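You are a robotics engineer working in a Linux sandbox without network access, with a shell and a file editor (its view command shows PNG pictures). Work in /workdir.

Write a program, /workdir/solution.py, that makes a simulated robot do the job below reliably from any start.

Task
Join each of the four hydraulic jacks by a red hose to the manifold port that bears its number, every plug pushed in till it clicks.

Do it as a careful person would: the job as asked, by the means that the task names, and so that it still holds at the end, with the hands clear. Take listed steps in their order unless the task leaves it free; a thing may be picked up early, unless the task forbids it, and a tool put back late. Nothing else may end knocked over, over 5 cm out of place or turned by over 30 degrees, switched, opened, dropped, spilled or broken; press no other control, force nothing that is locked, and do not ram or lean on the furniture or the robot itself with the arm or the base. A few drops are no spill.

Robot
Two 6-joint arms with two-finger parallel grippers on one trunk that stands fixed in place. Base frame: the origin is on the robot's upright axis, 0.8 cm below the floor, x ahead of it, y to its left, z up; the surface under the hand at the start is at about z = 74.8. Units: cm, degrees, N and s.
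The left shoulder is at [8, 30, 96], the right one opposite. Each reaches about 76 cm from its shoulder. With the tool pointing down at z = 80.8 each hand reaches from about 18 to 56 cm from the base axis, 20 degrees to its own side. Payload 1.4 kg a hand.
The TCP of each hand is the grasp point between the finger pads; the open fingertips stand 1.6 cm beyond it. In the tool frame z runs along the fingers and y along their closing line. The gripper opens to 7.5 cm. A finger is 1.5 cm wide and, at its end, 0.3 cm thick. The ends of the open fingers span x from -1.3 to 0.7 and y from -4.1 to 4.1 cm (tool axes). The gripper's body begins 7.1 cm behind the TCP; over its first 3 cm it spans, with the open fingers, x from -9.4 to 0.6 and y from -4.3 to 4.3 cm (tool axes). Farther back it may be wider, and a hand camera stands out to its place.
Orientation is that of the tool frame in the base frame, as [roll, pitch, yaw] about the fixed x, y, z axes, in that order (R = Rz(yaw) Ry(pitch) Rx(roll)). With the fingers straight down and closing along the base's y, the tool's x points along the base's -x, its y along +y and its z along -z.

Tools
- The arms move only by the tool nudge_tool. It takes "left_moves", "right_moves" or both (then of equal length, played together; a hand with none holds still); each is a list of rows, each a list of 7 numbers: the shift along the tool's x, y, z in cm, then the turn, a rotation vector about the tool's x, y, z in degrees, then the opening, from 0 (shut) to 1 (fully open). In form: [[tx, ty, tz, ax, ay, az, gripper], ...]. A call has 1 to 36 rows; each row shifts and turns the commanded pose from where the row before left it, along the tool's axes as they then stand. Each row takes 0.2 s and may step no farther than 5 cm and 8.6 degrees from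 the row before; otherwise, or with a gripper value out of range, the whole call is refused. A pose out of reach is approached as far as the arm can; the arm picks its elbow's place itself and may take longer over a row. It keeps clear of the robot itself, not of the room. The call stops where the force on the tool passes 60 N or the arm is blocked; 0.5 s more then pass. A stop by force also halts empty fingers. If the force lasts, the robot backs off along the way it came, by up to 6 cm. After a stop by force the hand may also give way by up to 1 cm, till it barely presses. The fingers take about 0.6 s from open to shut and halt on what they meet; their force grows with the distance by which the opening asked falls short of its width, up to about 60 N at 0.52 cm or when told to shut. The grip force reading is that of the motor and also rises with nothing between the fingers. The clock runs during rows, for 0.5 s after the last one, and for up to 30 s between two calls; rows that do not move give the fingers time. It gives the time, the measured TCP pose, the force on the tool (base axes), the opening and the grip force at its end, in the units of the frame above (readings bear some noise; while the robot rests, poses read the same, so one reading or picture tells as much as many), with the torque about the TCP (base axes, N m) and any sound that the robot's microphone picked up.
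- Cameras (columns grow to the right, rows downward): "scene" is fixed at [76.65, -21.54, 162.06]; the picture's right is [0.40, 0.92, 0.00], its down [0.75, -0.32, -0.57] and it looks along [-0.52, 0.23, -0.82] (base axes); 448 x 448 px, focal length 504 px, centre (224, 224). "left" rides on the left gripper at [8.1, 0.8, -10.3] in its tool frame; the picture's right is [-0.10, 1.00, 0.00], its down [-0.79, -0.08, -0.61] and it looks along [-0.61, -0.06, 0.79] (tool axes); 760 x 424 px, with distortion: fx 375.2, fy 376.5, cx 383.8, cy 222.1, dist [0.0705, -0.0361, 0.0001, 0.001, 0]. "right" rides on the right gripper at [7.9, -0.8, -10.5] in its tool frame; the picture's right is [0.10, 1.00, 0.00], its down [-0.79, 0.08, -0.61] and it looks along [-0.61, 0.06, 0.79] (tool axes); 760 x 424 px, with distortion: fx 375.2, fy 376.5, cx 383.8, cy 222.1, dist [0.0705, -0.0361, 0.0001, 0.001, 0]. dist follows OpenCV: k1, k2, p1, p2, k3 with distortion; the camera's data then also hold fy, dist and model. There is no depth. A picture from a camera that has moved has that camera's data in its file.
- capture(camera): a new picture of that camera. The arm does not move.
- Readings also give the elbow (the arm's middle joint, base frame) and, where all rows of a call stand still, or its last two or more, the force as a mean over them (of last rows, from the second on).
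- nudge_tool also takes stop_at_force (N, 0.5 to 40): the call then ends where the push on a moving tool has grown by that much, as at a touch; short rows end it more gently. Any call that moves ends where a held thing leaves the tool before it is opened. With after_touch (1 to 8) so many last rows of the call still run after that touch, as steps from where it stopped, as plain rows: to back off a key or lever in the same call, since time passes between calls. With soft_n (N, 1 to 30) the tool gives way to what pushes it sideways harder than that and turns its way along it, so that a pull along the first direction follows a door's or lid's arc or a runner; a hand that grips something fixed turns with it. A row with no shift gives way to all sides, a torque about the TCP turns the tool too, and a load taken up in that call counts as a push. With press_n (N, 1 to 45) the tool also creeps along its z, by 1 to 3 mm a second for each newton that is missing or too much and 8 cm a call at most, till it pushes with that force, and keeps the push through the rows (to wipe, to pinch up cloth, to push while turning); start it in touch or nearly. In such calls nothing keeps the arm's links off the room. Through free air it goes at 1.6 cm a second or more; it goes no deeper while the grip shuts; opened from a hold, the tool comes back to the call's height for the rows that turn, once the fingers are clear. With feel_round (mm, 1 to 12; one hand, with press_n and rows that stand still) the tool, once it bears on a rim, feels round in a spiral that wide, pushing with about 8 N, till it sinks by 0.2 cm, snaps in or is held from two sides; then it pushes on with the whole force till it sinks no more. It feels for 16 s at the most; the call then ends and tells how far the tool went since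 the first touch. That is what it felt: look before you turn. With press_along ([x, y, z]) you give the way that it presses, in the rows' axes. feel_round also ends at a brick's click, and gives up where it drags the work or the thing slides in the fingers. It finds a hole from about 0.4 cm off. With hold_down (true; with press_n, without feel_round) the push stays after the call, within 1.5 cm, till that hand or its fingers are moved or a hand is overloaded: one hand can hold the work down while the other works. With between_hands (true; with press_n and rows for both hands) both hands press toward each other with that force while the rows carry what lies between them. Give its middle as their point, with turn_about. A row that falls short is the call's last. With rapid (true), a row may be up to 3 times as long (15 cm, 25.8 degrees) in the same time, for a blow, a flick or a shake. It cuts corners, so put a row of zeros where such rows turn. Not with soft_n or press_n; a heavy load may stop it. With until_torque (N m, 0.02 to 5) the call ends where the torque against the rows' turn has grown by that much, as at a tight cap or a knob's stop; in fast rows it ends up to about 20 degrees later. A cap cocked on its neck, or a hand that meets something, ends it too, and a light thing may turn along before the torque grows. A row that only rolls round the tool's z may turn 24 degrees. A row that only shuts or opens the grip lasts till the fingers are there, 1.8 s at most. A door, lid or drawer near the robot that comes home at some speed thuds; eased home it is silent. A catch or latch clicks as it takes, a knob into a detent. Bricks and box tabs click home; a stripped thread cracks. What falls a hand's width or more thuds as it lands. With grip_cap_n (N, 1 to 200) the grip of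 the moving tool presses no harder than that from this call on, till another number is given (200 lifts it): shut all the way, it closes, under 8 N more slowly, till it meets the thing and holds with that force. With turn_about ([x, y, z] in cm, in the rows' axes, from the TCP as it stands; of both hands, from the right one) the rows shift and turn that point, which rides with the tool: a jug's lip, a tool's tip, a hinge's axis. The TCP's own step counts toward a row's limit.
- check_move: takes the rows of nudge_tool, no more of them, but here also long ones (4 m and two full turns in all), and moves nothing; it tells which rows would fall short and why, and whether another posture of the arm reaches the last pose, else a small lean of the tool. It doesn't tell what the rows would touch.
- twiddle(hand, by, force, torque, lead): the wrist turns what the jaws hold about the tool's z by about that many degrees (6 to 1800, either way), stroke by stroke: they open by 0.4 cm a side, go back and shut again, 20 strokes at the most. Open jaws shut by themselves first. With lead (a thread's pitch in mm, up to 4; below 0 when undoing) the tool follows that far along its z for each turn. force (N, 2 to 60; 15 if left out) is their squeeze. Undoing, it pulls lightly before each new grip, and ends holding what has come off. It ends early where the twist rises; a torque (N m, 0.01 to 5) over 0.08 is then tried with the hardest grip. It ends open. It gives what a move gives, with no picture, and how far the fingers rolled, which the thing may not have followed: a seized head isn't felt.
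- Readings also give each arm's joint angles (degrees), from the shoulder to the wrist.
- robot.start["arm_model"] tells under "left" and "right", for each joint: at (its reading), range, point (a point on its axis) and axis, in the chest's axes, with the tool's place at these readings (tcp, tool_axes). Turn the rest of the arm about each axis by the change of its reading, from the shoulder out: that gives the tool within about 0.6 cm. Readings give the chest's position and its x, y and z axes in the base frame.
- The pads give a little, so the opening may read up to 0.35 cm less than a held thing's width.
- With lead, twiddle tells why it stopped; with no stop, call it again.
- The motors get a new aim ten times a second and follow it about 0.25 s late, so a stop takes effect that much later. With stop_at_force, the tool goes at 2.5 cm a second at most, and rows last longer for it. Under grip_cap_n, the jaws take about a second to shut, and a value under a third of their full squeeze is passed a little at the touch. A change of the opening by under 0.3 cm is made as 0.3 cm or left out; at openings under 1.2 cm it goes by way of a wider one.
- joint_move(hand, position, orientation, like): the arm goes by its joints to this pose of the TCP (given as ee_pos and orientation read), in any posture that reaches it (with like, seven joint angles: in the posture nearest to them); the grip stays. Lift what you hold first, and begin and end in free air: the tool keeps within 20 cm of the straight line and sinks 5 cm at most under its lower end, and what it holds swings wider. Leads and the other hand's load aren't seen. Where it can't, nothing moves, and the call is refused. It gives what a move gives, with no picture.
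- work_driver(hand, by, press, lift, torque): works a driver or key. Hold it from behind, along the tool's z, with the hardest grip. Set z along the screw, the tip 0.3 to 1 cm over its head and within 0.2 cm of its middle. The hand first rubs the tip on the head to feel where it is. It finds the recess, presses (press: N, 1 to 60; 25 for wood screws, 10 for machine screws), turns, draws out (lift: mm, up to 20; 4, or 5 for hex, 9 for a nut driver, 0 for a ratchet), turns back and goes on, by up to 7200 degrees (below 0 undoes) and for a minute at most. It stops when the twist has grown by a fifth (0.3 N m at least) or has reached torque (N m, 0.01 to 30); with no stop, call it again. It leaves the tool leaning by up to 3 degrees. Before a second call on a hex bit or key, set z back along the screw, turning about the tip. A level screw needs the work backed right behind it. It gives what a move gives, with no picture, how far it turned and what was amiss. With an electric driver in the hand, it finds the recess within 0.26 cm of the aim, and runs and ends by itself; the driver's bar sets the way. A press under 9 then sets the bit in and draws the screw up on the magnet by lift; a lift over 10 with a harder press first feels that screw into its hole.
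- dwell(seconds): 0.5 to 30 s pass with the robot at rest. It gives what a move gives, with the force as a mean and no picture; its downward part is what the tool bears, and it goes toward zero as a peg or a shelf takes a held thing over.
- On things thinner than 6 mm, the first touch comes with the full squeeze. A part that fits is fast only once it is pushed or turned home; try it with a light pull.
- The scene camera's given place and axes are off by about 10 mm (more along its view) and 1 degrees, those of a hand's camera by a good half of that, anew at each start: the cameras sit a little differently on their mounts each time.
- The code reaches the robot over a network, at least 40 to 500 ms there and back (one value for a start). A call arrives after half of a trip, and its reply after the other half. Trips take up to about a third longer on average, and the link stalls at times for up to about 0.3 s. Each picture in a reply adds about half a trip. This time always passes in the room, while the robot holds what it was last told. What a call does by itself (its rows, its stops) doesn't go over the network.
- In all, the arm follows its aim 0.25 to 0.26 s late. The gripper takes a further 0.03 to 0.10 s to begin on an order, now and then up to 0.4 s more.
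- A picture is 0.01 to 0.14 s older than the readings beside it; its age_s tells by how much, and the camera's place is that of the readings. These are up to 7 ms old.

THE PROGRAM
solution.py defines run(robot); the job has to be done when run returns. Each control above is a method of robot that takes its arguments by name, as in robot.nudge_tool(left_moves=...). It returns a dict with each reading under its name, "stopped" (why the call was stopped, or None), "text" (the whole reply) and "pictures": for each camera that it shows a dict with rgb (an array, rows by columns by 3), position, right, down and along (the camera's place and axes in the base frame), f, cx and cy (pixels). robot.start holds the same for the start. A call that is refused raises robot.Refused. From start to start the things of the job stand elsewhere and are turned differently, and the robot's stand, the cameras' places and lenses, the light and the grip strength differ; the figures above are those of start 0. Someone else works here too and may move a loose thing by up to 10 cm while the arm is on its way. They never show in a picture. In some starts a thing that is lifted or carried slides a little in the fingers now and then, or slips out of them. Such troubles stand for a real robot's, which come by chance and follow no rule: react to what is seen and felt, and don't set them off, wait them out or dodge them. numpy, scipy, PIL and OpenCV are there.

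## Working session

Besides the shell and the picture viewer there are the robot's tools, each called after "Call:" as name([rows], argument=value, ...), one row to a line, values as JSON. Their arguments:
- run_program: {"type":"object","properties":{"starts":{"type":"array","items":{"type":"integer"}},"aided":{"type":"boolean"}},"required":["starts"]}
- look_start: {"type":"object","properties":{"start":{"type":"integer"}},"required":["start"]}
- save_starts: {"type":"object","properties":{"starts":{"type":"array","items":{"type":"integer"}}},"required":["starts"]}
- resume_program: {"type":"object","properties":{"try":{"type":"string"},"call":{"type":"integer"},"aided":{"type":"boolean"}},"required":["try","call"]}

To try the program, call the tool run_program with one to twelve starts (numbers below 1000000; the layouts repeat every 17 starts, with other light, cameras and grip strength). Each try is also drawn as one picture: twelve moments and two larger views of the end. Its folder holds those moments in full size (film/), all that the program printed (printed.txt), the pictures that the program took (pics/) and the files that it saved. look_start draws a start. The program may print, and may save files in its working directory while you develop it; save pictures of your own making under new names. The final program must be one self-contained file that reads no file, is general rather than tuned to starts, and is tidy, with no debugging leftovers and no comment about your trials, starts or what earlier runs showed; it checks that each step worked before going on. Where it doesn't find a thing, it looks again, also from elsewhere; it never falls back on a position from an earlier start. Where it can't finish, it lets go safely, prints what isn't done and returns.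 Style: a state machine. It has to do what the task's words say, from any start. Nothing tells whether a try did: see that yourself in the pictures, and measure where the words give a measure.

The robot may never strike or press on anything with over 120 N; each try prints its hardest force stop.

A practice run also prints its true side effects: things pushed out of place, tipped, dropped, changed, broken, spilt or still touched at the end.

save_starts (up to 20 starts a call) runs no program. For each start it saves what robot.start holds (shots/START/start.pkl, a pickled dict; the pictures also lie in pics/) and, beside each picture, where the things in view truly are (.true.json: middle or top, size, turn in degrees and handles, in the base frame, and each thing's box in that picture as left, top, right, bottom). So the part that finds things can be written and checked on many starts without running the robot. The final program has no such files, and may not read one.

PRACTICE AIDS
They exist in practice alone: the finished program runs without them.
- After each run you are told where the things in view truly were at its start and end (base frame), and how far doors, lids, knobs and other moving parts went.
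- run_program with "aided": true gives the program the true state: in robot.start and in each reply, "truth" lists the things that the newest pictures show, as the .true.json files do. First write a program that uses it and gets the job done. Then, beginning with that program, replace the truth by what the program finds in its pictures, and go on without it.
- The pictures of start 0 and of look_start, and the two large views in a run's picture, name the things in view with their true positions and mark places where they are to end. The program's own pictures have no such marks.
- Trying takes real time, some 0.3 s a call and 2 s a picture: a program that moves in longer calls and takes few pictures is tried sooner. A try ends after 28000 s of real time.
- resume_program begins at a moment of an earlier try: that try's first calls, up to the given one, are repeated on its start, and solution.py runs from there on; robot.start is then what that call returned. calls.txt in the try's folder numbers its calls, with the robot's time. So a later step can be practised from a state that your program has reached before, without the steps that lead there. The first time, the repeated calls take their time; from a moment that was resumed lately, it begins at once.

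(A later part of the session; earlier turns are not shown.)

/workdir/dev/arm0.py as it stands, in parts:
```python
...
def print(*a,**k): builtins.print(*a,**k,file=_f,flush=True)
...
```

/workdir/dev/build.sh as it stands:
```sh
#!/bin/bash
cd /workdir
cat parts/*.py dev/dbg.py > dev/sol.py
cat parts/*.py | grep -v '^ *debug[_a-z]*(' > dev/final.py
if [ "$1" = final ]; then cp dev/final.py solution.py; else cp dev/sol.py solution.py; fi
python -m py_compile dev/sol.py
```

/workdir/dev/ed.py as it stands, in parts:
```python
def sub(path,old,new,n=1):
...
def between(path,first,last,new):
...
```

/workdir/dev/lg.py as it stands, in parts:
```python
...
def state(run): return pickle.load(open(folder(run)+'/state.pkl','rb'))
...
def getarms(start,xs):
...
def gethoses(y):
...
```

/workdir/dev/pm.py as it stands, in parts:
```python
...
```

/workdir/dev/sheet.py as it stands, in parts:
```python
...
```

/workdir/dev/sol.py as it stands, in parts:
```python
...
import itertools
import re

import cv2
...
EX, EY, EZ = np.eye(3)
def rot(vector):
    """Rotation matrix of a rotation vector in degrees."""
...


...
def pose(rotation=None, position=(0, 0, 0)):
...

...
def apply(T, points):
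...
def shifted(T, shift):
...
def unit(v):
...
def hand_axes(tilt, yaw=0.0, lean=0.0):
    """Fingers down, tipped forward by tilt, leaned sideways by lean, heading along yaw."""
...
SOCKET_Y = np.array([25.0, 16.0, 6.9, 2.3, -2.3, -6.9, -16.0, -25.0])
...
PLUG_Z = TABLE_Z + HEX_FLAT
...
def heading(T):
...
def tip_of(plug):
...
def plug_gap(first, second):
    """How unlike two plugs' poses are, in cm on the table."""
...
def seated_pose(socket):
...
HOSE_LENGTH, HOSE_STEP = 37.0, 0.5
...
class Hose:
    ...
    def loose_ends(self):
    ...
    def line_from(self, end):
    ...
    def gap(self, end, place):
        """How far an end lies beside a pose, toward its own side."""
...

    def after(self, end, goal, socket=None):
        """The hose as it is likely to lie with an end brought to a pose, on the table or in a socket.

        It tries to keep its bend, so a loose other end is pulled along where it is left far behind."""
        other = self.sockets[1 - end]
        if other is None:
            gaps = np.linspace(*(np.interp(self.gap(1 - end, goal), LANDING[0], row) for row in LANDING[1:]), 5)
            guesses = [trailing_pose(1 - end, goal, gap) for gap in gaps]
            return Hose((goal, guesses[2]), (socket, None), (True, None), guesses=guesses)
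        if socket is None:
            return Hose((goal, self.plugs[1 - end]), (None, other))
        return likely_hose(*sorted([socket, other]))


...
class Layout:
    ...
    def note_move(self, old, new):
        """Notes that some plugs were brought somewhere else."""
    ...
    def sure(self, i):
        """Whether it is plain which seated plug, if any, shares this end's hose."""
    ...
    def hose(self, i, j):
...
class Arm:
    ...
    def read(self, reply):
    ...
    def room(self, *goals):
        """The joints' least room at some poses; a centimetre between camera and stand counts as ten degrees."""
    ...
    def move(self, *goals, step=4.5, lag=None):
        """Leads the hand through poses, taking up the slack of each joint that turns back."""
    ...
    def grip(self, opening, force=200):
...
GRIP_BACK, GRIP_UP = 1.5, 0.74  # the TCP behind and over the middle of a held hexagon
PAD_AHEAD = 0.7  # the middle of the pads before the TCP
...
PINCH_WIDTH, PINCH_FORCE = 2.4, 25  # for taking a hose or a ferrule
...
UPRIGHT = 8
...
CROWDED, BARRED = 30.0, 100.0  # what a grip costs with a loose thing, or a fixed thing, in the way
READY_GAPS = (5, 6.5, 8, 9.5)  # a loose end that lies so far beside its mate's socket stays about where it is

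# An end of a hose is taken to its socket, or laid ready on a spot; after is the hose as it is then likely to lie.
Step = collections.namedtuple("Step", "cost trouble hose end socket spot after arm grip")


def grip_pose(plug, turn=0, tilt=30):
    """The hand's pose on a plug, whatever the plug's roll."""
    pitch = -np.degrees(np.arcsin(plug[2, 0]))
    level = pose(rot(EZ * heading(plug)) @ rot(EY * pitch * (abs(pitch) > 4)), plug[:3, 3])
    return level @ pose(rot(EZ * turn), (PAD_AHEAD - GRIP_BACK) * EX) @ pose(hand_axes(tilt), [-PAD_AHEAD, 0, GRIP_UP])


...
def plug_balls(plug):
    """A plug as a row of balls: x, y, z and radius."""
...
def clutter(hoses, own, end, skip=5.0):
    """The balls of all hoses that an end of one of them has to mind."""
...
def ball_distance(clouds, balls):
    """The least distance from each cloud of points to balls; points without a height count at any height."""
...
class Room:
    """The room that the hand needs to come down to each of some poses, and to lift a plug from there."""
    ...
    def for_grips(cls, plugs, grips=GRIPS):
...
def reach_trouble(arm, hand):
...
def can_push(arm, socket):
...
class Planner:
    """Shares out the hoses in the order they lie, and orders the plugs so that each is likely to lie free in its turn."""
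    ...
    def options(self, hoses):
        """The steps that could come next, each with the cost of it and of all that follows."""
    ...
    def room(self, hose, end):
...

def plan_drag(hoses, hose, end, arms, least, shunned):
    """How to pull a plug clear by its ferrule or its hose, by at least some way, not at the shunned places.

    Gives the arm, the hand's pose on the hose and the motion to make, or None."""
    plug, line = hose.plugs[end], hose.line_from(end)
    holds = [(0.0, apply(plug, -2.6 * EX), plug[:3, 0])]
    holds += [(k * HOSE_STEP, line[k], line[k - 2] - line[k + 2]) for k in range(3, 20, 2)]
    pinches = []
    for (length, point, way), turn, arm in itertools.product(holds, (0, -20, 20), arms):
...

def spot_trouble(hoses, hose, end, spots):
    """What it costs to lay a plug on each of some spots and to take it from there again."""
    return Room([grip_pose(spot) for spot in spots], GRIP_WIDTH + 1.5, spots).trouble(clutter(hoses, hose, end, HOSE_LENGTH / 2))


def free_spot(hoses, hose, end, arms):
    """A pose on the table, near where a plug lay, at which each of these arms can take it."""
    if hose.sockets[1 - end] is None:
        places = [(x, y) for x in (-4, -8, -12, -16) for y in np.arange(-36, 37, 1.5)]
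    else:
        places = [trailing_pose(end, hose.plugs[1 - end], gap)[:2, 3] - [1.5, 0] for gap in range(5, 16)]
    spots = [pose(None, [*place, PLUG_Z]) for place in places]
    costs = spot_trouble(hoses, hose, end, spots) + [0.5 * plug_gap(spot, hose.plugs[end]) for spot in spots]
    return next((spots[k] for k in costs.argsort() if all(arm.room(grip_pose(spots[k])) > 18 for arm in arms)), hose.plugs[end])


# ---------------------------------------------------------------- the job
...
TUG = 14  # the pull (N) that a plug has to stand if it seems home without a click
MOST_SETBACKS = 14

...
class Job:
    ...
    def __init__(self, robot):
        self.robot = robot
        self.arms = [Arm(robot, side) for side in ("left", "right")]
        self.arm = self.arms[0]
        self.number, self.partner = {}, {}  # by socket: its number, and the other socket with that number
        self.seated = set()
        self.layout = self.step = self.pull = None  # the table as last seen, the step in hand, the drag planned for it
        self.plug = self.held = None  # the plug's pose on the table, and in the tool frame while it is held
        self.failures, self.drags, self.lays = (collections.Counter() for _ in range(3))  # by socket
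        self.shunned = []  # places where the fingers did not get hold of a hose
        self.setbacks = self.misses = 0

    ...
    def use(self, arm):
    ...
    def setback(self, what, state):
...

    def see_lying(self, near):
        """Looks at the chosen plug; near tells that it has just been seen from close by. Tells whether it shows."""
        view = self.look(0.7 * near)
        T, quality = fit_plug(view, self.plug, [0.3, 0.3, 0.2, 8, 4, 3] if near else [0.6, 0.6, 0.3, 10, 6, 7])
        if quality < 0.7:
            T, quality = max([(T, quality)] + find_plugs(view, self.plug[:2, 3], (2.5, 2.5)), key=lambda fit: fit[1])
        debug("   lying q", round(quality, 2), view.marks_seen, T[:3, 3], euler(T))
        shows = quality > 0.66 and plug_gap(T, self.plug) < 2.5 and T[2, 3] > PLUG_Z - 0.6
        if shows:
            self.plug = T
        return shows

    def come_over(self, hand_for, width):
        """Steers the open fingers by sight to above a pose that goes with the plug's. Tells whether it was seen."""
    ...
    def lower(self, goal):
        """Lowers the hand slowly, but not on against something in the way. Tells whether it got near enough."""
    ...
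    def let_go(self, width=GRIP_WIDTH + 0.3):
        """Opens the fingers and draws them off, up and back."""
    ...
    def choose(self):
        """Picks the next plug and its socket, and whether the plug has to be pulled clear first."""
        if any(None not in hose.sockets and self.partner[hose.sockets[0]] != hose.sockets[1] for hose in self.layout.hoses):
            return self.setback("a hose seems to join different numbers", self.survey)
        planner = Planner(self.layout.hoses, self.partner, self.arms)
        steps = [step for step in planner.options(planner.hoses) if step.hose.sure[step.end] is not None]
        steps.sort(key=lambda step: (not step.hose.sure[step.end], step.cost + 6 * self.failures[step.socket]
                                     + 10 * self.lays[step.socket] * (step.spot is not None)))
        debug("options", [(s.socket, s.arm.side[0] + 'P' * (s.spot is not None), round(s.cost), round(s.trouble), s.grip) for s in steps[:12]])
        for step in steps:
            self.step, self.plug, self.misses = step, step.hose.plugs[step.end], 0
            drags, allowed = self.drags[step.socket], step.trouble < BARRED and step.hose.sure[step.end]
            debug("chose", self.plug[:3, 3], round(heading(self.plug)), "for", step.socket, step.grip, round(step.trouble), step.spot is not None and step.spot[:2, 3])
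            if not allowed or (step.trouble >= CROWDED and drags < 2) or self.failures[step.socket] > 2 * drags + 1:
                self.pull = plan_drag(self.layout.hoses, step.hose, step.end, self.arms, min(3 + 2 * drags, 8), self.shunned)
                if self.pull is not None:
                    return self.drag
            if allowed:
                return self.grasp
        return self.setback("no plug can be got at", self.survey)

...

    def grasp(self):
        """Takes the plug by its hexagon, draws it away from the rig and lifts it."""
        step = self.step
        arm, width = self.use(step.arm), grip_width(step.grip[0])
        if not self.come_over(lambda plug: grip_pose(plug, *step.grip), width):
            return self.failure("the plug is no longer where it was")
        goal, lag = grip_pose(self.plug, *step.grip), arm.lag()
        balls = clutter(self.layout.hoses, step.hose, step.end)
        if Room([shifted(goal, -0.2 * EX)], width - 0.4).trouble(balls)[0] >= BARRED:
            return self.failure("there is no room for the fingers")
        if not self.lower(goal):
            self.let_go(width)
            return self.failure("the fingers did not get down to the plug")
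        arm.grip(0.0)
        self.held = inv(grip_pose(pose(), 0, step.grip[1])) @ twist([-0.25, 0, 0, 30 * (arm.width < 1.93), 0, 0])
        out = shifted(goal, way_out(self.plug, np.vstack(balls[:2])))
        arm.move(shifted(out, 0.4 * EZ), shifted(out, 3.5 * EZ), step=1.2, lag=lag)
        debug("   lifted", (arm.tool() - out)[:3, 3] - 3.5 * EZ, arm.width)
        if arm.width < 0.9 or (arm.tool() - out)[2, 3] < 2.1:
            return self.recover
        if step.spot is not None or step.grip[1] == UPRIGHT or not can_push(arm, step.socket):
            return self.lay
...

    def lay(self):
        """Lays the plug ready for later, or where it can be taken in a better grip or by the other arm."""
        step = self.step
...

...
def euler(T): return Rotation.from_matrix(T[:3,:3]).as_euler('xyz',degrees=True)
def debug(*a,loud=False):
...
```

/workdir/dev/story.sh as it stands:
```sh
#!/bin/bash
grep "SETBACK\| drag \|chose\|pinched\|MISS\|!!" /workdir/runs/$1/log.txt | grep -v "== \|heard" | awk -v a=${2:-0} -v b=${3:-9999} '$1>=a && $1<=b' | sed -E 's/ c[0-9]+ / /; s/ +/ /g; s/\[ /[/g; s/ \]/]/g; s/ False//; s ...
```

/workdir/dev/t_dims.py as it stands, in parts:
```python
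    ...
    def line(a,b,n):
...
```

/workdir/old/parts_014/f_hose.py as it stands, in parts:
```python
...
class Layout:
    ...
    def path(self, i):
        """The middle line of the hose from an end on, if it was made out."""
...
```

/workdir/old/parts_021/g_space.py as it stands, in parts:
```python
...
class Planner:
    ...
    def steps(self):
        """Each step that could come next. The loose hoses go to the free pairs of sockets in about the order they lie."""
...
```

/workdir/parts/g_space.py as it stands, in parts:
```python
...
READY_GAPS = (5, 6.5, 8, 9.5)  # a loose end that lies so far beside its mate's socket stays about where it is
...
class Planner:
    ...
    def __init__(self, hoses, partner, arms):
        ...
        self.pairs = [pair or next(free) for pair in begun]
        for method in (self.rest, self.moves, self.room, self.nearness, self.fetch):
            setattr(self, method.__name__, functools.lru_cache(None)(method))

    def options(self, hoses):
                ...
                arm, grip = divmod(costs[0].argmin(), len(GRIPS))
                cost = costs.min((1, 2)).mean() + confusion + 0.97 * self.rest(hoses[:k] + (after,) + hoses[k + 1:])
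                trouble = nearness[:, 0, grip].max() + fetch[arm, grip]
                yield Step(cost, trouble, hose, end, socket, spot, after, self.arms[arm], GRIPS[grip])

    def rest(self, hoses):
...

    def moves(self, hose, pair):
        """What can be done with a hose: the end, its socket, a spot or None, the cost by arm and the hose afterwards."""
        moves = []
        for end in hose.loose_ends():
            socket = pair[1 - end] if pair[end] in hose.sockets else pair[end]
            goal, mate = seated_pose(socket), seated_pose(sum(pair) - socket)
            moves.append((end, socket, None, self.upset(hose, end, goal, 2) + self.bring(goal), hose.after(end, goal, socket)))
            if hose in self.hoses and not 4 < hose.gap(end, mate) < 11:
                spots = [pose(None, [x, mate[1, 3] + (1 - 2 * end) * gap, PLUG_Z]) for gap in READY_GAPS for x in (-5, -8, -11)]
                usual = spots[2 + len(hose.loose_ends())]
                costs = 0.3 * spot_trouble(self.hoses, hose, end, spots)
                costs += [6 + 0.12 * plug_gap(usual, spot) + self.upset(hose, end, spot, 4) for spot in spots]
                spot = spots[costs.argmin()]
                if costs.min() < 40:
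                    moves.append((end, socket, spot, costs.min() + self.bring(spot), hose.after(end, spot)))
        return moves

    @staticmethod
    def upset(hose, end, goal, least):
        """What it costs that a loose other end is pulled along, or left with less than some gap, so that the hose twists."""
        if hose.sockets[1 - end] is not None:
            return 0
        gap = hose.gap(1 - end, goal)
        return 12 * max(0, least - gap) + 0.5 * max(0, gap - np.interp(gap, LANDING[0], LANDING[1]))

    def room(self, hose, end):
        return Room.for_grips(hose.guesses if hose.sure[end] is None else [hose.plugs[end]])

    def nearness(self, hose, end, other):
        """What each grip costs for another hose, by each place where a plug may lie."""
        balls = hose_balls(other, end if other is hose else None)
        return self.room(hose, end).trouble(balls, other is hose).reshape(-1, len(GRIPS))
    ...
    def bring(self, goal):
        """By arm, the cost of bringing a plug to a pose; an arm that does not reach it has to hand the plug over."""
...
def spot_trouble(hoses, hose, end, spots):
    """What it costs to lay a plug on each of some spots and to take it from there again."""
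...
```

View /workdir/v/show.png

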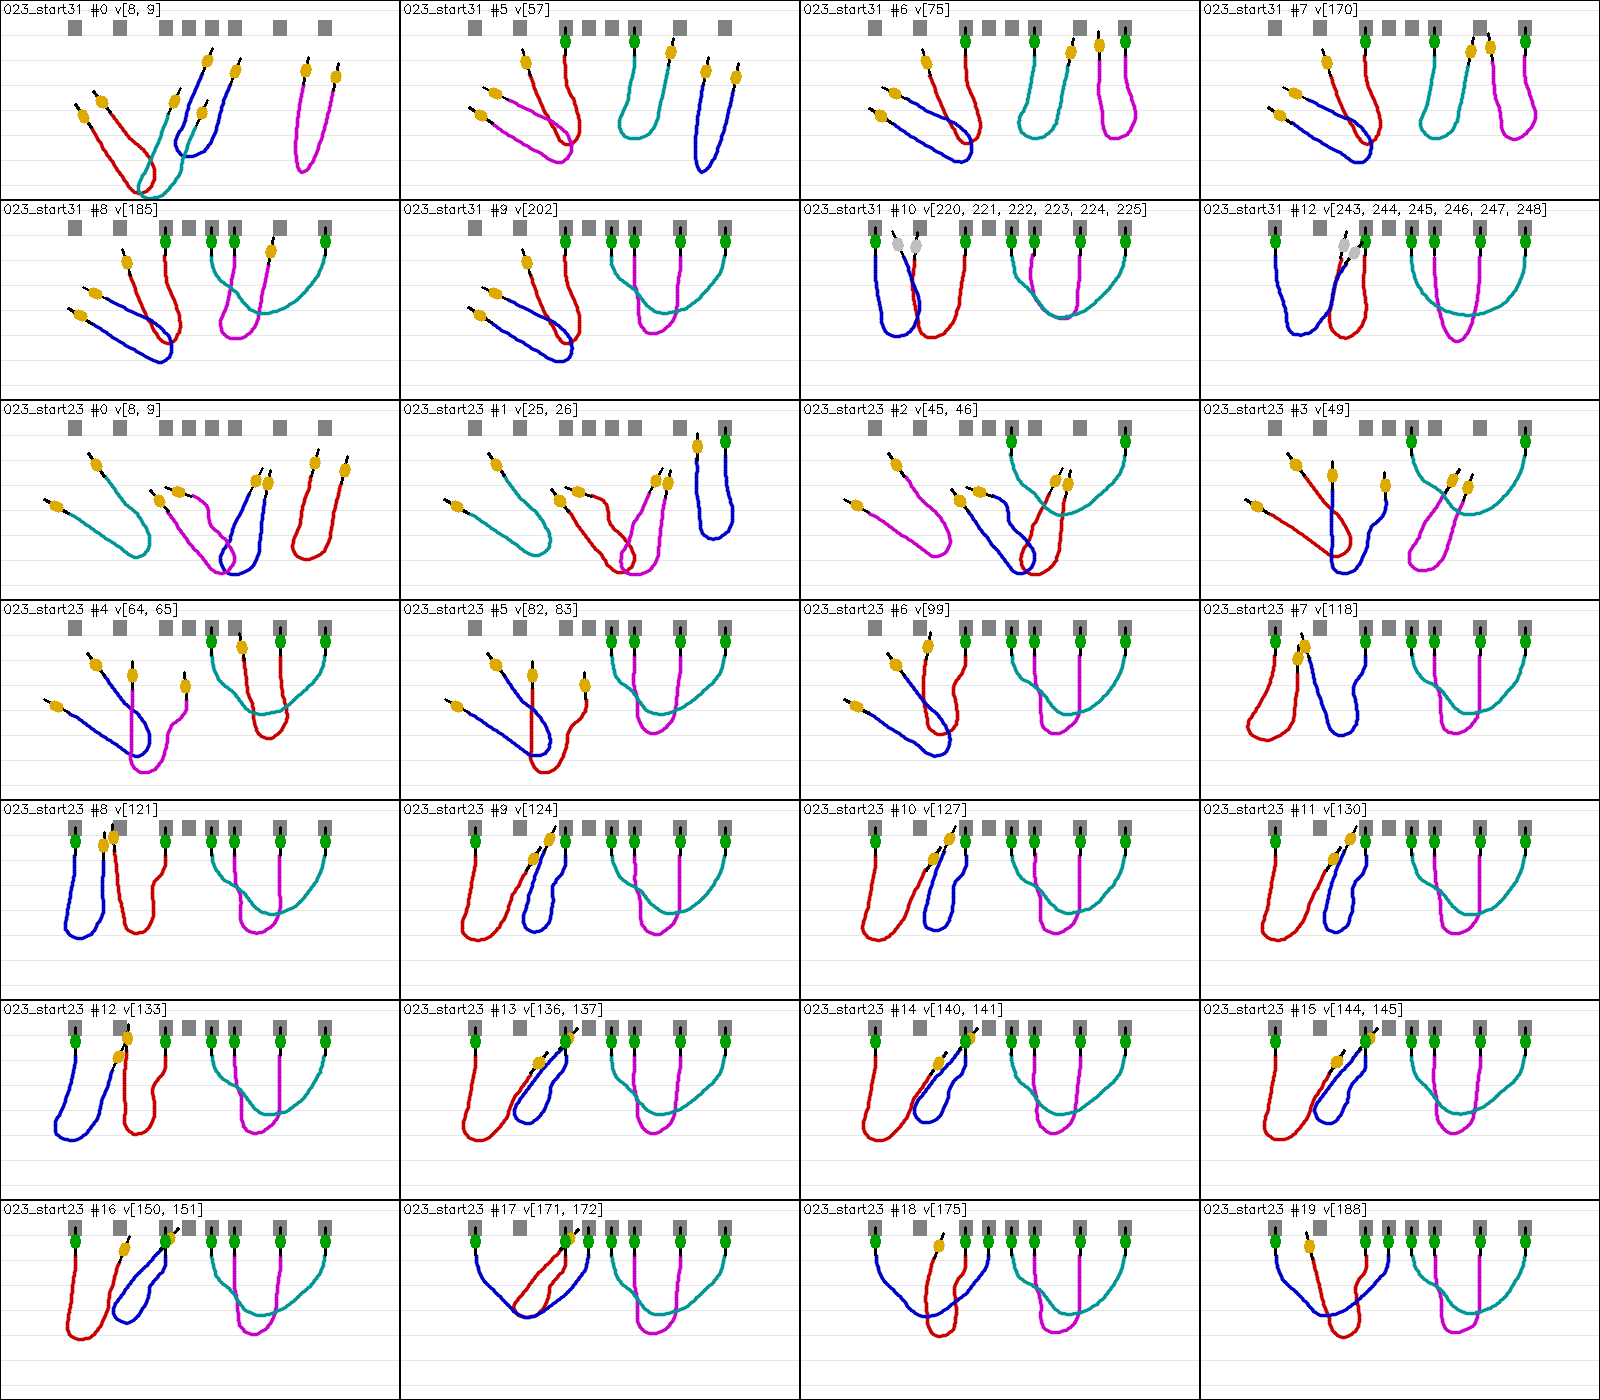

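```bash
cd /workdir && bash dev/story.sh 023_start17 460 | head -34; python dev/pm.py 023_start17:136 023_start17:139 023_start17:144 023_start17:146
```

```text
 468 v137 chose [-2.03 -27.63 -3.82] -27 for 4 (0, 30) 133
 474 v137 drag right [-10.75 -21.31 -3.29] [180. 30. 142.] to [-12.18 -22.45 -3.29] [0. 0. -18.]
 485 v139 pinched 0.61
 502 v141 chose [-1.93 -28.04 -3.76] -30 for 4 (0, 30) 131
 509 v141 drag right [-11.28 -20.72 -3.29] [180. 30. 142.] to [-12.48 -21.48 -3.29] [0. 0. -18.]
 524 v144 chose [-2.1 -28.53 -3.82] -34 for 4 (0, 30) 126
 524 v144 drag right [-8.06 -24.61 -3.29] [180. 30. 148.74] to [-11.01 -28.08 -3.29] [0. 0. -24.]
 548 v147 pinched 0.63
 558 v148 chose [-2.23 -28.08 -3.81] -37 for 4 (0, 30) 132
 558 v148 drag right [-7.37 -24.57 -3.29] [180. 30. 165.29] to [-11.68 -28.94 -3.29] [0. 0. -30.]
 574 v150 pinched 0.63
 592 v152 chose [-0.6 -26.46 -3.76] -19 for 4 (0, 30) 143
 599 v152 drag right [-10.87 -20.38 -3.29] [180. 30. 144.] to [-12.83 -22.02 -3.29] [0. 0. -30.]
 611 v154 pinched 0.61
 621 v155 chose [-2.72 -28.13 -3.78] -35 for 4 (0, 30) 129
 621 v155 drag right [-7.81 -24.65 -3.29] [180. 30. 147.21] to [-11.95 -29.15 -3.29] [0. 0. -30.]
 643 v158 pinched 0.63
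 655 v159 chose [-2.41 -27.79 -3.79] -37 for 4 (0, 30) 132
 655 v159 drag right [-7.53 -24.09 -3.29] [180. 30. 145.99] to [-11.67 -28.58 -3.29] [0. 0. -30.]
 678 v163 pinched 0.65
 684 v163 !! right ['stopped in row 5 (right hand): the held thing left the tool; the commanded pose is now the'] F [-1.
 689 v164 chose [-2.43 -27.51 -3.72] -36 for 4 (0, 30) 133
 689 v164 drag right [-7.62 -23.83 -3.29] [180. 30. 146.5] to [-11.71 -28.36 -3.29] [0. 0. -30.]
 712 v168 pinched 0.63
 731 v170 chose [-1.92 -27.68 -3.81] -37 for 4 (0, 30) 134
 736 v170 drag right [-10.29 -19.21 -3.29] [180. 30. 132.] to [-12.29 -20.03 -3.29] [0. 0. -30.]
 749 v172 pinched 0.63
 759 v173 chose [-2.45 -27.47 -3.86] -33 for 4 (0, 30) 134
 759 v173 drag right [-7.05 -24.79 -3.29] [-180. 30. 168.3] to [-11.48 -29.71 -3.29] [0. 0. -30.]
 774 v175 pinched 0.63
 793 v177 chose [-2.06 -26.88 -3.85] -26 for 4 (0, 30) 136
 799 v177 drag right [-11.35 -19.9 -3.29] [180. 30. 142.] to [-13.34 -21.18 -3.29] [0. 0. -30.]
 816 v181 chose [-2. -27.29 -3.78] -40 for 4 (0, 30) 138
 816 v181 drag right [-8.33 -22.39 -3.29] [180. 30. 145.61] to [-11.81 -26.09 -3.29] [0. 0. -30.]
```

View /workdir/v/show.png

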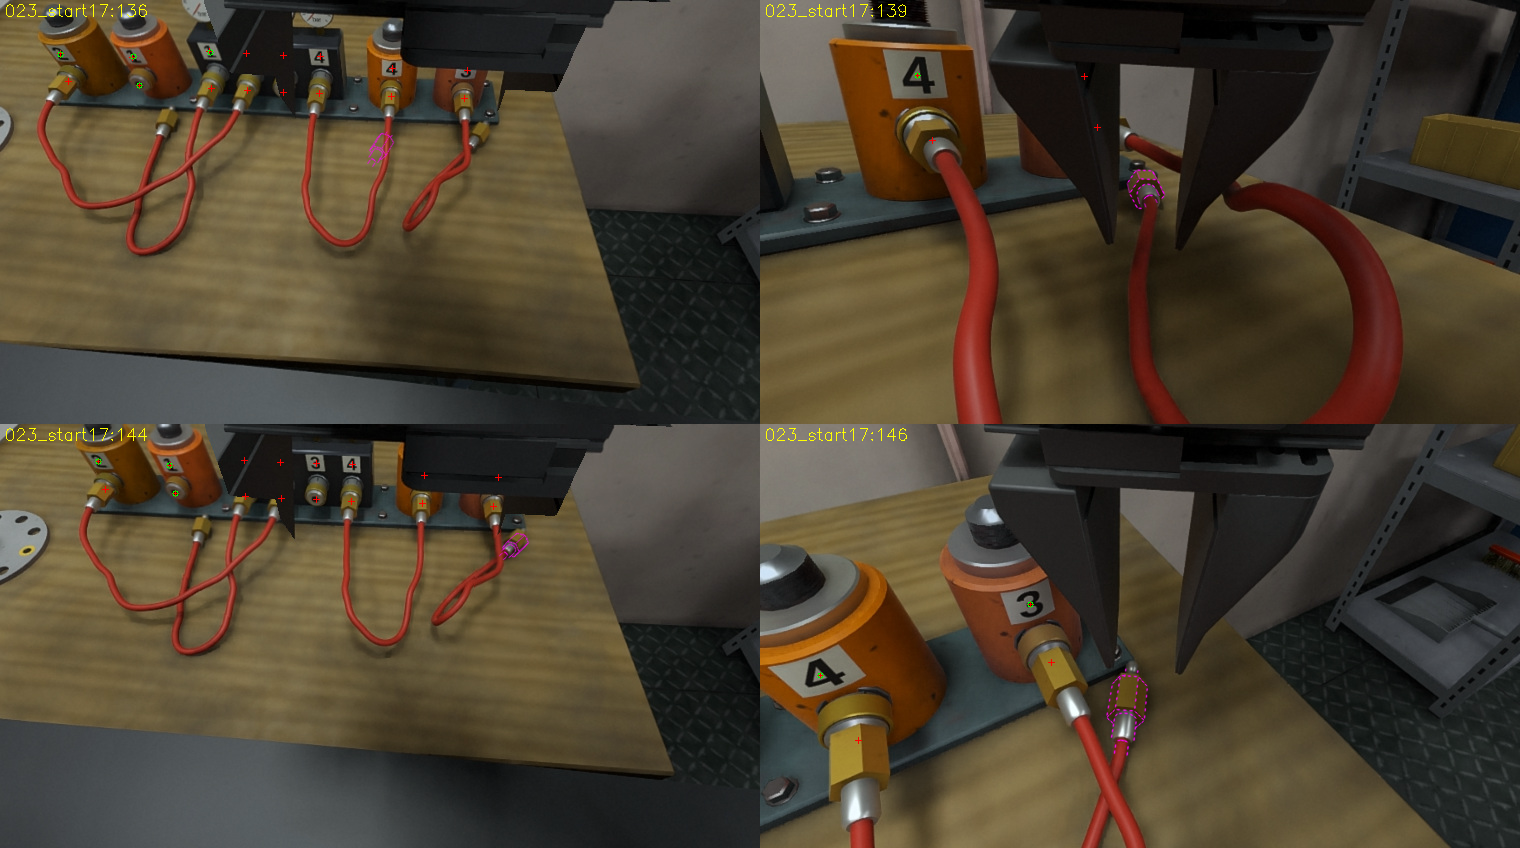

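```bash
cd /workdir && cp -r parts old/parts_023 && cd dev && cat ed.py t_seq.py && cat > /tmp/e1.py <<'EOF'
from ed import *
sub('f_hose','''    def after(self, end, goal, socket=None):''','''    def crossed(self):
        """Whether its two legs lie across each other."""
        return np.cross(*[T[:3, 3] - self.line[len(self.line) // 2] for T in self.plugs])[2] > 0

    def after(self, end, goal, socket=None):''')
sub('g_space','''        for method in (self.rest, self.moves, self.room, self.nearness, self.fetch):''','''        for method in (self.rest, self.moves, self.snag, self.room, self.nearness, self.fetch):''')
sub('g_space','''                cost = costs.min((1, 2)).mean() + confusion + 0.97 * self.rest(hoses[:k] + (after,) + hoses[k + 1:])
''','''                cost = costs.min((1, 2)).mean() + confusion + sum(self.snag(hose, after, other) for other in hoses)
                cost += 0.97 * self.rest(hoses[:k] + (after,) + hoses[k + 1:])
''')
between('g_space','''    def moves(self, hose, pair):''','''    @staticmethod
    def upset''','''    def moves(self, hose, pair):
        """What can be done with a hose: the end, its socket, a spot or None, the cost by arm and the hose afterwards.

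        A spot lies beside the socket for the other end or, to undo a crossing, beside the other end itself."""
        moves, crossed = [], hose.sockets == [None, None] and hose.traced and hose.crossed()
        for end in hose.loose_ends():
            socket = pair[1 - end] if pair[end] in hose.sockets else pair[end]
            goal, mate = seated_pose(socket), hose.plugs[1 - end] if crossed else seated_pose(sum(pair) - socket)
            cost = self.upset(hose, end, goal, 2) + 40 * crossed
            moves.append((end, socket, None, cost + self.bring(goal), hose.after(end, goal, socket)))
            if hose in self.hoses and (crossed or not 4 < hose.gap(end, mate) < 11):
                places = np.clip(mate[1, 3] + (1 - 2 * end) * (READY_GAPS + 2 * crossed), SOCKET_Y.min() - 2, SOCKET_Y.max() + 2)
                spots = [pose(None, [x, y, PLUG_Z]) for y in places for x in (-5, -8, -11)]
                usual = spots[2 + len(hose.loose_ends()) + crossed]
                costs = 0.3 * spot_trouble(self.hoses, hose, end, spots)
                costs += [6 + 0.12 * plug_gap(usual, spot) + self.upset(hose, end, spot, 4 + 3 * crossed) for spot in spots]
                spot = spots[costs.argmin()]
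                if costs.min() < 40:
                    moves.append((end, socket, spot, costs.min() + self.bring(spot), hose.after(end, spot)))
        return moves

    @staticmethod
    def snag(hose, after, other):
        """What it costs that a loose hose, as it is moved, takes along the loose end of a half-joined one."""
        if len(hose.loose_ends()) < 2 or len(other.loose_ends()) != 1:
            return 0
        touching = hose.line[cdist(hose.line, other.line).min(1) < 2]
        return 2 * min(cdist(touching, after.line).min(1).max(initial=0), 10)

    @staticmethod
    def upset''')
EOF
python - <<'EOF'
import sys; sys.path.insert(0,'/workdir/dev')
exec(open('/tmp/e1.py').read())
EOF
grep -n "def upset" -B3 -A3 ../parts/g_space.py
```

```text
def sub(path,old,new,n=1):
    import glob
    if '/' not in path: path=glob.glob(f'/workdir/parts/{path}*')[0]
    s=open(path).read(); assert s.count(old)==n,(path,old,s.count(old)); open(path,'w').write(s.replace(old,new))
def between(path,first,last,new):
    import glob
    path=glob.glob(f'/workdir/parts/{path}*')[0]
    s=open(path).read(); i=s.index(first); j=s.index(last,i) if last else len(s); open(path,'w').write(s[:i]+new+s[j:])
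import sys,time; sys.path.insert(0,'/workdir/dev')
from lg import *
for a in sys.argv[1:]:
    r,k=a.split(':'); S=state(r); y=S['layouts'][int(k)]; arms=getarms(S['start'],y['x']); partner=list(S['check'].values())[0]['job']['partner']
    t=time.time(); P=Planner(gethoses(y),partner,arms); H=P.hoses; txt=[]; tot=None
    while True:
        o=sorted(P.options(H),key=lambda s:s.cost)
        if not o: break
        s=o[0]; tot=tot or s.cost; H=tuple(s.after if h is s.hose else h for h in H)
        txt.append('%s%d%s:%.0f'%('' if s.spot is None else 'P(%d,%.0f)'%tuple(s.spot[:2,3]),s.socket,s.arm.side[0],s.cost-0.97*P.rest(H)))
    print(a[-9:],'%.0fs'%(time.time()-t),'%3.0f'%tot,' '.join(txt),flush=True)
180-        return 2 * min(cdist(touching, after.line).min(1).max(initial=0), 10)
181-
182-    @staticmethod
183:    def upset    @staticmethod
184:    def upset(hose, end, goal, least):
185-        """What it costs that a loose other end is pulled along, or left with less than some gap, so that the hose twists."""
186-        if hose.sockets[1 - end] is not None:
187-            return 0
```

```bash
cd /workdir/dev && cat > /tmp/e2.py <<'EOF'
from ed import *
sub('g_space','''    def upset    @staticmethod
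    def upset(''','''    def upset(''')
sub('g_space','READY_GAPS = (5, 6.5, 8, 9.5) ','READY_GAPS = np.array([5, 6.5, 8, 9.5]) ')
sub('g_space','''Step = collections.namedtuple("Step", "cost trouble hose end socket spot after arm grip")
''','''Step = collections.namedtuple("Step", "cost trouble hose end socket spot after arm grip")
# A plug is pulled over the table: the hand takes its ferrule or its hose at a pose and makes a motion.
Drag = collections.namedtuple("Drag", "cost plug arm pinch motion")
''')
between('g_space','def plan_drag(','def spot_trouble','''def pinches(hoses, hose, end, arms):
    """The ways to take hold of a plug's ferrule or of its hose: the cost, the arm and the hand's pose."""
    plug, line = hose.plugs[end], hose.line_from(end)
    holds = [(0.0, apply(plug, -2.6 * EX), plug[:3, 0])]
    holds += [(k * HOSE_STEP, line[k], line[k - 2] - line[k + 2]) for k in range(3, 20, 2)]
    for (length, point, way), turn, arm in itertools.product(holds, (0, -20, 20), arms):
        level = pose(rot(EZ * (np.degrees(np.arctan2(way[1], way[0])) + turn)), [*point[:2], PLUG_Z - 0.2])
        hands = [level @ pose(hand_axes(tilt), [-PAD_AHEAD, 0, GRIP_UP]) for tilt in (30, UPRIGHT)]
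        hand = max(hands, key=lambda hand: min(arm.room(shifted(hand, -2 * EX)), 10))
        cost = Room([hand], PINCH_WIDTH).trouble(clutter(hoses, hose, end, length + 5))[0] + reach_trouble(arm, hand)
        if cost < BARRED:
            yield cost + 1.5 * length + 0.1 * abs(turn), arm, hand


def plan_drag(hoses, hose, end, arms, least, shunned):
    """The best way to pull a plug clear by at least some distance, or None. It keeps off the shunned places."""
    def shun(T):
        return 20 * sum(plug_gap(T, place) < 2.5 for place in shunned)

    plug, tied = hose.plugs[end], hose.sockets[1 - end] is not None
    holds = sorted(((cost + shun(hand), arm, hand) for cost, arm, hand in pinches(hoses, hose, end, arms)), key=COST)[:4]
    balls, bend = clutter(hoses, hose, end, HOSE_LENGTH / 2), hose.line_from(end)[len(hose.line) * 2 // 5] * [1, 1, 0]
    drags = []
    # A hose gives easily round its bend, but springs back from a pull along it unless it is loose at both ends.
    for turn, back in itertools.product(range(-42, 43, 6), (0.5,) if tied else (0.5, 4, 7)):
        motion = pose(rot(EZ * turn), bend - back * EX) @ pose(None, -bend)
        motion = shifted(motion, min(0, 0.5 - tip_of(motion @ plug)[0]) * EX)
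        way = (motion @ plug - plug)[:3, 3]
        places = [shifted(motion @ plug, -spring * unit(way)) for spring in (0, 1.5)]
        trouble = Room.for_grips(places).trouble(balls).reshape(2, -1).min(1).mean()
        gaps = ball_distance(np.linspace(plug_balls(plug), plug_balls(places[0]), 12)[..., :2], balls[2])
        sweeps = gaps.min() < min(gaps[0] - 0.3, 0.5)
        strain = tied * max(0, abs(hose.gap(1 - end, places[1]) - 9) - 5)
        for cost, arm, hand in holds:
            path = [shifted(motion @ hand, share * (hand - motion @ hand)[:3, 3]) for share in np.linspace(0, 0.8, 5)]
            worst = Room(path, 1.0).trouble((*balls[:2], balls[2][:0])).max()
            if max(worst, trouble) < BARRED and np.linalg.norm(way) > least:
                cost = trouble + 0.5 * (cost + shun(places[0])) + 0.2 * worst + CROWDED * sweeps + 4 * strain
                drags.append(Drag(cost + 0.4 * np.linalg.norm(way), plug, arm, hand, motion))
    return next((drag for drag in sorted(drags, key=COST) if drag.arm.room(drag.motion @ drag.pinch) > 3), None)


''')
sub('g_space','''

def grip_pose(plug, turn=0, tilt=30):''','''COST = operator.itemgetter(0)


def grip_pose(plug, turn=0, tilt=30):''')
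sub('a_geometry','import re\n','import operator\nimport re\n')
sub('g_space','''    costs = spot_trouble(hoses, hose, end, spots) + [0.5 * plug_gap(spot, hose.plugs[end]) for spot in spots]
''','''    costs = spot_trouble(hoses, hose, end, spots) + [0.5 * plug_gap(spot, hose.plugs[end]) for spot in spots]
    for plug in (other.plugs[k] for other in hoses if other is not hose for k in other.loose_ends()):
        costs += [2 * max(0, 7 - plug_gap(spot, plug)) for spot in spots]
''')
sub('g_space','''    """A pose on the table, near where a plug lay, at which each of these arms can take it."""''','''    """A pose on the table, near where a plug lay but away from the others, at which each of these arms can take it."""''')

between('h_job','''        steps.sort(key=lambda step:''','''    def grasp(self):''','''        steps.sort(key=lambda step: (not step.hose.sure[step.end], step.cost + self.wariness(step)))
        debug("options", [(s.socket, s.arm.side[0] + 'P' * (s.spot is not None), round(s.cost), round(s.trouble), s.grip) for s in steps[:12]])
        for step in steps:
            self.step, self.plug, self.misses = step, step.hose.plugs[step.end], 0
            drags = self.drags[step.socket]
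            debug("chose", self.plug[:3, 3], round(heading(self.plug)), "for", step.socket, step.grip, round(step.trouble), step.spot is not None and step.spot[:2, 3], "" if step.hose.sure[step.end] else "UNSURE")
            if step.trouble >= (CROWDED if drags < 2 else BARRED) or self.failures[step.socket] > 2 * drags + 1:
                self.pull = self.best_drag(min(3 + 2 * drags, 7))
                if self.pull is not None:
                    return self.drag
            if step.trouble < BARRED:
                return self.grasp
        return self.setback("no plug can be got at", self.survey)

    def drag(self):
        """Takes a plug that is hemmed in, or the one in its way, by its ferrule or its hose and pulls it clear."""
        _, seen, arm, pinch, motion = self.pull
        self.plug = seen
        self.drags[self.step.socket] += 1
        self.use(arm)

        def hand_for(plug):
            return shifted(pinch, (plug - seen)[:3, 3] * [1, 1, 0])

        debug("drag", arm.side, pinch[:2, 3], round(euler(pinch)[2]), "plug", seen[:2, 3], "to", (motion @ seen)[:2, 3], round(euler(motion)[2]), round(self.pull.cost))
        self.come_over(hand_for, PINCH_WIDTH)
        lag = arm.lag()
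        if self.lower(hand_for(self.plug)):
            arm.grip(0.0, PINCH_FORCE)
            debug("   pinched", arm.width)
        holds = 0.25 < arm.width < (1.5 if plug_gap(pinch, seen) < 4 else 0.95)
        if holds:
            arm.move(shifted(motion @ hand_for(self.plug), 0.5 * EZ), step=0.8, lag=lag)
            self.layout.note_move([seen], [motion @ seen])
        self.shunned.append(motion @ seen if holds else pinch)
        self.let_go(PINCH_WIDTH)
        return self.setback("a plug could not be pulled clear", self.survey)

''')
sub('h_job','''    def see_lying(self, near):''','''    def wariness(self, step):
        """What a step costs more because the like has been tried before."""
        lays = self.lays[step.socket] * (step.spot is not None or not step.hose.sure[step.end])
        return 6 * self.failures[step.socket] + 10 * lays + 4 * self.drags[step.socket] * (step.trouble >= CROWDED)

    def best_drag(self, least):
        """The best drag of the chosen plug or, if nothing fixed bars it, of a loose one beside it; None if there is none."""
        hoses, reach = self.layout.hoses, 4.5 * (self.step.trouble < BARRED)
        drags = [plan_drag(hoses, hose, end, self.arms, least, self.shunned) for hose in hoses for end in hose.loose_ends()
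                 if plug_gap(hose.plugs[end], self.plug) <= reach]
        return min(filter(None, drags), key=COST, default=None)

    def see_lying(self, near):''')
sub('h_job','''        if step.spot is not None or step.grip[1] == UPRIGHT or not can_push(arm, step.socket):''','''        if step.spot is not None or step.grip[1] == UPRIGHT or not (can_push(arm, step.socket) and step.hose.sure[step.end]):''')
sub('h_job','''        """Lays the plug ready for later, or where it can be taken in a better grip or by the other arm."""''','''        """Lays the plug ready for later, or where its hose shows better, or for a better grip or the other arm."""''')
sub('h_job','''        self.shunned = []  # places where the fingers did not get hold of a hose''','''        self.shunned = []  # places where the fingers did not get hold of a hose, or to which a plug has been pulled''')
sub('h_job','MOST_SETBACKS = 14','MOST_SETBACKS = 20')
EOF
python /tmp/e2.py 2>&1 | tail -3 || true; PYTHONPATH=/workdir/dev python /tmp/e2.py; grep -n "def plug_gap" -A4 ../parts/*.py; cd ..; bash dev/build.sh; cat dev/firsts.txt; cat dev/lg.py
```

```text
  File "/tmp/e2.py", line 1, in <module>
    from ed import *
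ModuleNotFoundError: No module named 'ed'
../parts/e_survey.py:18:def plug_gap(first, second):
../parts/e_survey.py-19-    """How unlike two plugs' poses are, in cm on the table."""
../parts/e_survey.py-20-    return np.hypot(np.linalg.norm((first - second)[:2, 3]), wrap(heading(first) - heading(second)) / 15)
../parts/e_survey.py-21-
../parts/e_survey.py-22-
017_start0 020_start1 019_start2 019_start3 019_start4 019_start5 020_start6 020_start7 020_start8 017_start9 020_start10 020_start11 019_start12 020_start13 020_start14 020_start15 020_start16
import sys,pickle,glob; sys.path.insert(0,'/workdir/dev')
from sol import *
from sheet import sheet
def folder(run): return sorted(glob.glob(f'/workdir/runs/*{run}'))[-1]
def load(run): return pickle.load(open(folder(run)+'/log.pkl','rb'))
def state(run): return pickle.load(open(folder(run)+'/state.pkl','rb'))
def getview(e):
    v=View.__new__(View); v.rgb=cv2.imdecode(e['jpg'],1); v.K=e['K']; v.dist=e['dist']; v.given=e['given']; v.T=e['T']; v.q=e['q']
    v.size=np.array(v.rgb.shape[1::-1]); v.clear=cv2.imdecode(e['clear'],0); v.tone=tones(v); return v
def getarms(start,xs):
    class R: pass
    r=R(); r.start=start; arms=[Arm(r,s) for s in ('left','right')]
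    for a,x in zip(arms,xs): a.calibration.x=x
    return arms
def gethoses(y):
    out=[]
    for d in y['hoses']: h=Hose.__new__(Hose); h.traced=True; h.guesses=[T for T,s in zip(d["plugs"],d["sure"]) if s is None]; h.__dict__.update(d); out.append(h)
    return out
def overlay(im,v,T,col=(0,255,0)):
    P,Tn=plug_edges(apply(inv(T),v.T[:3,3]))
    for p,t in zip(P,Tn):
        a,b=v.project(apply(T,[p-0.08*t,p+0.08*t])); cv2.line(im,tuple(np.int32(a*16)),tuple(np.int32(b*16)),col,1,cv2.LINE_AA,4)
if __name__=='__main__':
    L=load(sys.argv[1]); Y=state(sys.argv[1])['layouts']; ims=[]; idx=[int(a) for a in sys.argv[2:]]
    for i in idx:
        e=L[i]; v=getview(e); im=v.rgb[...,::-1].copy()
        if e['marks'] is not None:
            for p in e['marks'][1]: cv2.circle(im,tuple(np.int32(p)),3,(0,255,0),1)
        for y in Y:
            if i in y['views']:
                for h in y['hoses']:
                    cv2.polylines(im,[np.int32(v.project(h['line'])*16)],False,(255,255,0),1,cv2.LINE_AA,4)
                    for T in h['plugs']: cv2.circle(im,tuple(np.int32(v.project(T[:3,3]))),2,(255,0,0),-1)
        ims.append(im)
    sheet(ims,'/workdir/v/show.png',min(2,len(ims)),1.0 if len(ims)<=4 else 0.8,labels=idx,flip=True)
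```

```bash
cd /workdir/dev && cat > /tmp/e3.py <<'EOF'
from ed import *
sub('e_survey','''def plug_gap(first, second):
    """How unlike two plugs' poses are, in cm on the table."""
    return np.hypot(np.linalg.norm((first - second)[:2, 3]), wrap''','''def apart(first, second):
    """The distance along the table between two poses."""
    return np.linalg.norm((first - second)[:2, 3])


def plug_gap(first, second):
    """How unlike two plugs' poses are, in cm on the table."""
    return np.hypot(apart(first, second), wrap''')
sub('g_space','sum(plug_gap(T, place) < 2.5','sum(apart(T, place) < 2.5')
sub('g_space','7 - plug_gap(spot, plug)','7 - apart(spot, plug)')
sub('h_job','plug_gap(pinch, seen) < 4','apart(pinch, seen) < 4')
sub('h_job','plug_gap(hose.plugs[end], self.plug) <= reach','apart(hose.plugs[end], self.plug) <= reach')
EOF
PYTHONPATH=/workdir/dev python /tmp/e3.py; cd ..; bash dev/build.sh
cat > dev/t_drag.py <<'EOF'
import sys,time; sys.path.insert(0,'/workdir/dev')
from lg import *
for a in sys.argv[1:]:
    r,ks=a.split(':'); S=state(r)
    for k in ks.split(','):
        y=S['layouts'][int(k)]; arms=getarms(S['start'],y['x']); H=gethoses(y); t=time.time()
        for h in H:
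            for e in h.loose_ends():
                d=plan_drag(H,h,e,arms,3,[])
                print(r,k,h.plugs[e][:2,3],*(['None'] if d is None else ['pinch',d.pinch[:2,3],'to',(d.motion@d.plug)[:2,3],round(d.cost)]),'%.0fs'%(time.time()-t))
EOF
python dev/t_drag.py 023_start17:9,11 023_start31:10,12 023_start23:8,9,12,13,17; python dev/t_seq.py 023_start17:0 023_start23:0 023_start23:5 023_start31:0 023_start31:9
```

```text
023_start17 9 [-2.25 13.38] pinch [-5.53 13.01] to [-3.62 16.85] 1 1s
023_start17 9 [ -2.03 -27.63] pinch [-10.75 -21.31] to [ -5.83 -31.15] 45 1s
023_start17 11 [-2.25 13.36] pinch [-5.54 13.17] to [-3.61 16.86] 2 1s
023_start17 11 [ -2.1  -28.53] pinch [ -8.06 -24.61] to [ -4.59 -31.54] 92 2s
023_start31 10 [-2.24 16.77] pinch [-5.52 17.1 ] to [-2.93 13.22] 5 1s
023_start31 10 [-1.84 20.37] pinch [-4.86 19.04] to [-3.07 11.66] 38 1s
023_start31 12 [-2.06 11.29] pinch [-5.26 12.1 ] to [-2.43 14.82] 22 0s
023_start31 12 [-3.61  9.15] pinch [-6.23 11.15] to [-2.3  17.61] 54 1s
023_start23 8 [-0.52 17.33] pinch [-7.05 16.64] to [-2.21 13.81] 5 1s
023_start23 8 [-2.18 19.28] pinch [-5.47 19.4 ] to [-4.88 12.55] 35 2s
023_start23 9 [-4.79 13.3 ] pinch [-10.88  16.74] to [-3.86 16.71] 5 1s
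023_start23 9 [-0.88 10.05] pinch [-11.88  14.11] to [-2.23 17.06] 40 2s
023_start23 12 [-0.62 14.52] pinch [-9.34 15.12] to [-2.14 11.  ] 11 1s
023_start23 12 [-4.41 16.31] pinch [-9.22 18.16] to [-3.73 19.8 ] 3 2s
023_start23 13 [-5.6  12.22] pinch [-16.88  18.81] to [-4.45 15.44] 12 1s
023_start23 13 [-0.84  6.34] pinch [-5.74 10.5 ] to [-2.24 16.04] 58 2s
023_start23 17 [-0.88  6.14] pinch [-6.32 10.96] to [-2.19 13.64] 9 1s
start17:0 8s  67 P(-8,18)3l:8 2l:0 0l:2 3l:2 1l:5 7r:42 P(-5,-14)6r:8 5r:1 4r:8 6r:1
start23:0 6s  58 7r:1 4r:6 P(-8,13)1l:10 0l:1 2l:1 3l:12 1l:2 5r:35 6r:1
start23:5 3s  14 0l:1 2l:1 3l:12 1l:2
start31:0 6s  54 P(-8,12)1l:7 0l:0 2l:26 3l:5 1l:1 P(-8,-12)6r:9 5r:1 7r:6 4r:3 6r:3
start31:9 1s  26 0l:21 3l:4 1l:1
```

```bash
cd /workdir && cat > dev/t_plan.py <<'EOF'
import sys,time; sys.path.insert(0,'/workdir/dev')
from lg import *
r,k=sys.argv[1].split(':'); S=state(r); y=S['layouts'][int(k)]; arms=getarms(S['start'],y['x']); partner=list(S['check'].values())[0]['job']['partner']
P=Planner(gethoses(y),partner,arms)
for s in sorted(P.options(P.hoses),key=lambda s:s.cost):
    H=P.hoses; txt=[]; tot=s.cost
    while True:
        H=tuple(s.after if h is s.hose else h for h in H)
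        txt.append('%s%d%s:%.0f'%('' if s.spot is None else 'P(%d,%.0f)'%tuple(s.spot[:2,3]),s.socket,s.arm.side[0],s.cost-0.97*P.rest(H)))
        o=sorted(P.options(H),key=lambda s:s.cost)
        if not o: break
        s=o[0]
    print('%3.0f'%tot,' '.join(txt))
EOF
python dev/t_plan.py 023_start17:5
cat > /tmp/t.py <<'EOF'
import sys,time; sys.path.insert(0,'/workdir/dev')
from lg import *
S=state('023_start17'); y=S['layouts'][9]; arms=getarms(S['start'],y['x']); hoses=gethoses(y)
hose=[h for h in hoses if 7 in h.sockets][0]; end=hose.loose_ends()[0]; plug=hose.plugs[end]
holds=sorted(pinches(hoses,hose,end,arms),key=COST)[:4]; print([(round(c),h[:2,3]) for c,a,h in holds])
balls, bend = clutter(hoses, hose, end, HOSE_LENGTH / 2), hose.line_from(end)[len(hose.line) * 2 // 5] * [1, 1, 0]
for turn in range(-42,43,6):
        motion = pose(rot(EZ * turn), bend - .5 * EX) @ pose(None, -bend)
        motion = shifted(motion, min(0, 0.5 - tip_of(motion @ plug)[0]) * EX)
        way = (motion @ plug - plug)[:3, 3]
        places = [shifted(motion @ plug, -spring * unit(way)) for spring in (0, 1.5)]
        trouble = Room.for_grips(places).trouble(balls).reshape(2, -1).min(1)
        hand=holds[0][2]
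        path = [shifted(motion @ hand, share * (hand - motion @ hand)[:3, 3]) for share in np.linspace(0, 0.8, 5)]
        print(turn,places[0][:2,3],round(heading(places[0])),trouble,Room(path, 1.0).trouble((*balls[:2], balls[2][:0])))
EOF
python /tmp/t.py
```

```text
 48 1l:3 P(-5,-10)4r:7 7r:1 P(-5,-14)6r:8 6r:8 5r:2 4r:26
 50 P(-5,-10)4r:8 1l:3 7r:1 P(-5,-14)6r:8 6r:8 5r:2 4r:26
 57 P(-5,-14)6r:8 1l:3 P(-5,-10)4r:7 7r:10 6r:8 5r:2 4r:26
 67 P(-11,7)5r:27 1l:3 P(-5,-10)4r:7 7r:1 6r:6 5r:2 4r:26
 81 7r:48 1l:4 P(-5,-14)6r:8 5r:1 4r:23 6r:1
125 6r:41 5r:2 1l:3 P(-5,-10)4r:7 7r:57 4r:26
154 4r:42 7r:2 1l:3 P(-5,-14)6r:79 6r:0 5r:42
248 5r:125 1l:4 P(-5,-10)4r:8 7r:22 6r:78 4r:26
[(11, array([ -9.96, -21.93])), (11, array([-10.75, -21.31])), (12, array([ -9.78, -21.77])), (13, array([-11.53, -20.7 ]))]
-42 [-11.62 -33.95] -69 [0. 0.] [60.53  9.76  6.33  3.45  0.26]
-36 [-10.07 -33.48] -63 [0. 0.] [57.42  8.98  6.35  3.54  0.36]
-30 [ -8.58 -32.85] -57 [0. 0.] [55.79  8.41  5.97  3.21  0.43]
-24 [ -7.16 -32.07] -51 [0. 0.] [9.4  7.29 4.9  2.51 0.12]
-18 [ -5.83 -31.15] -45 [0.   0.76] [7.24 5.38 3.44 1.59 0.  ]
-12 [ -4.61 -30.09] -39 [  0.  116.2] [4.22 3.   1.62 0.41 0.  ]
-6 [ -3.51 -28.91] -33 [117.32 129.27] [0.76 0.19 0.   0.   0.  ]
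0 [ -2.53 -27.63] -27 [131.19 132.02] [0. 0. 0. 0. 0.]
6 [ -2.06 -26.24] -21 [128.19 130.75] [0. 0. 0. 0. 0.]
12 [ -2.15 -24.78] -15 [ 70.34 126.68] [0. 0. 0. 0. 0.]
18 [ -2.21 -23.25] -9 [131.94  68.93] [0. 0. 0. 0. 0.]
24 [ -2.24 -21.68] -3 [119.13 130.67] [0. 0. 0. 0. 0.]
30 [ -2.24 -20.07] 3 [  6.55 118.51] [0. 0. 0. 0. 0.]
36 [ -2.22 -18.46] 9 [126.09   7.98] [2.11 0.   0.   0.   0.  ]
42 [ -2.16 -16.85] 15 [127.51 125.45] [7.87 2.08 0.   0.   0.  ]
```

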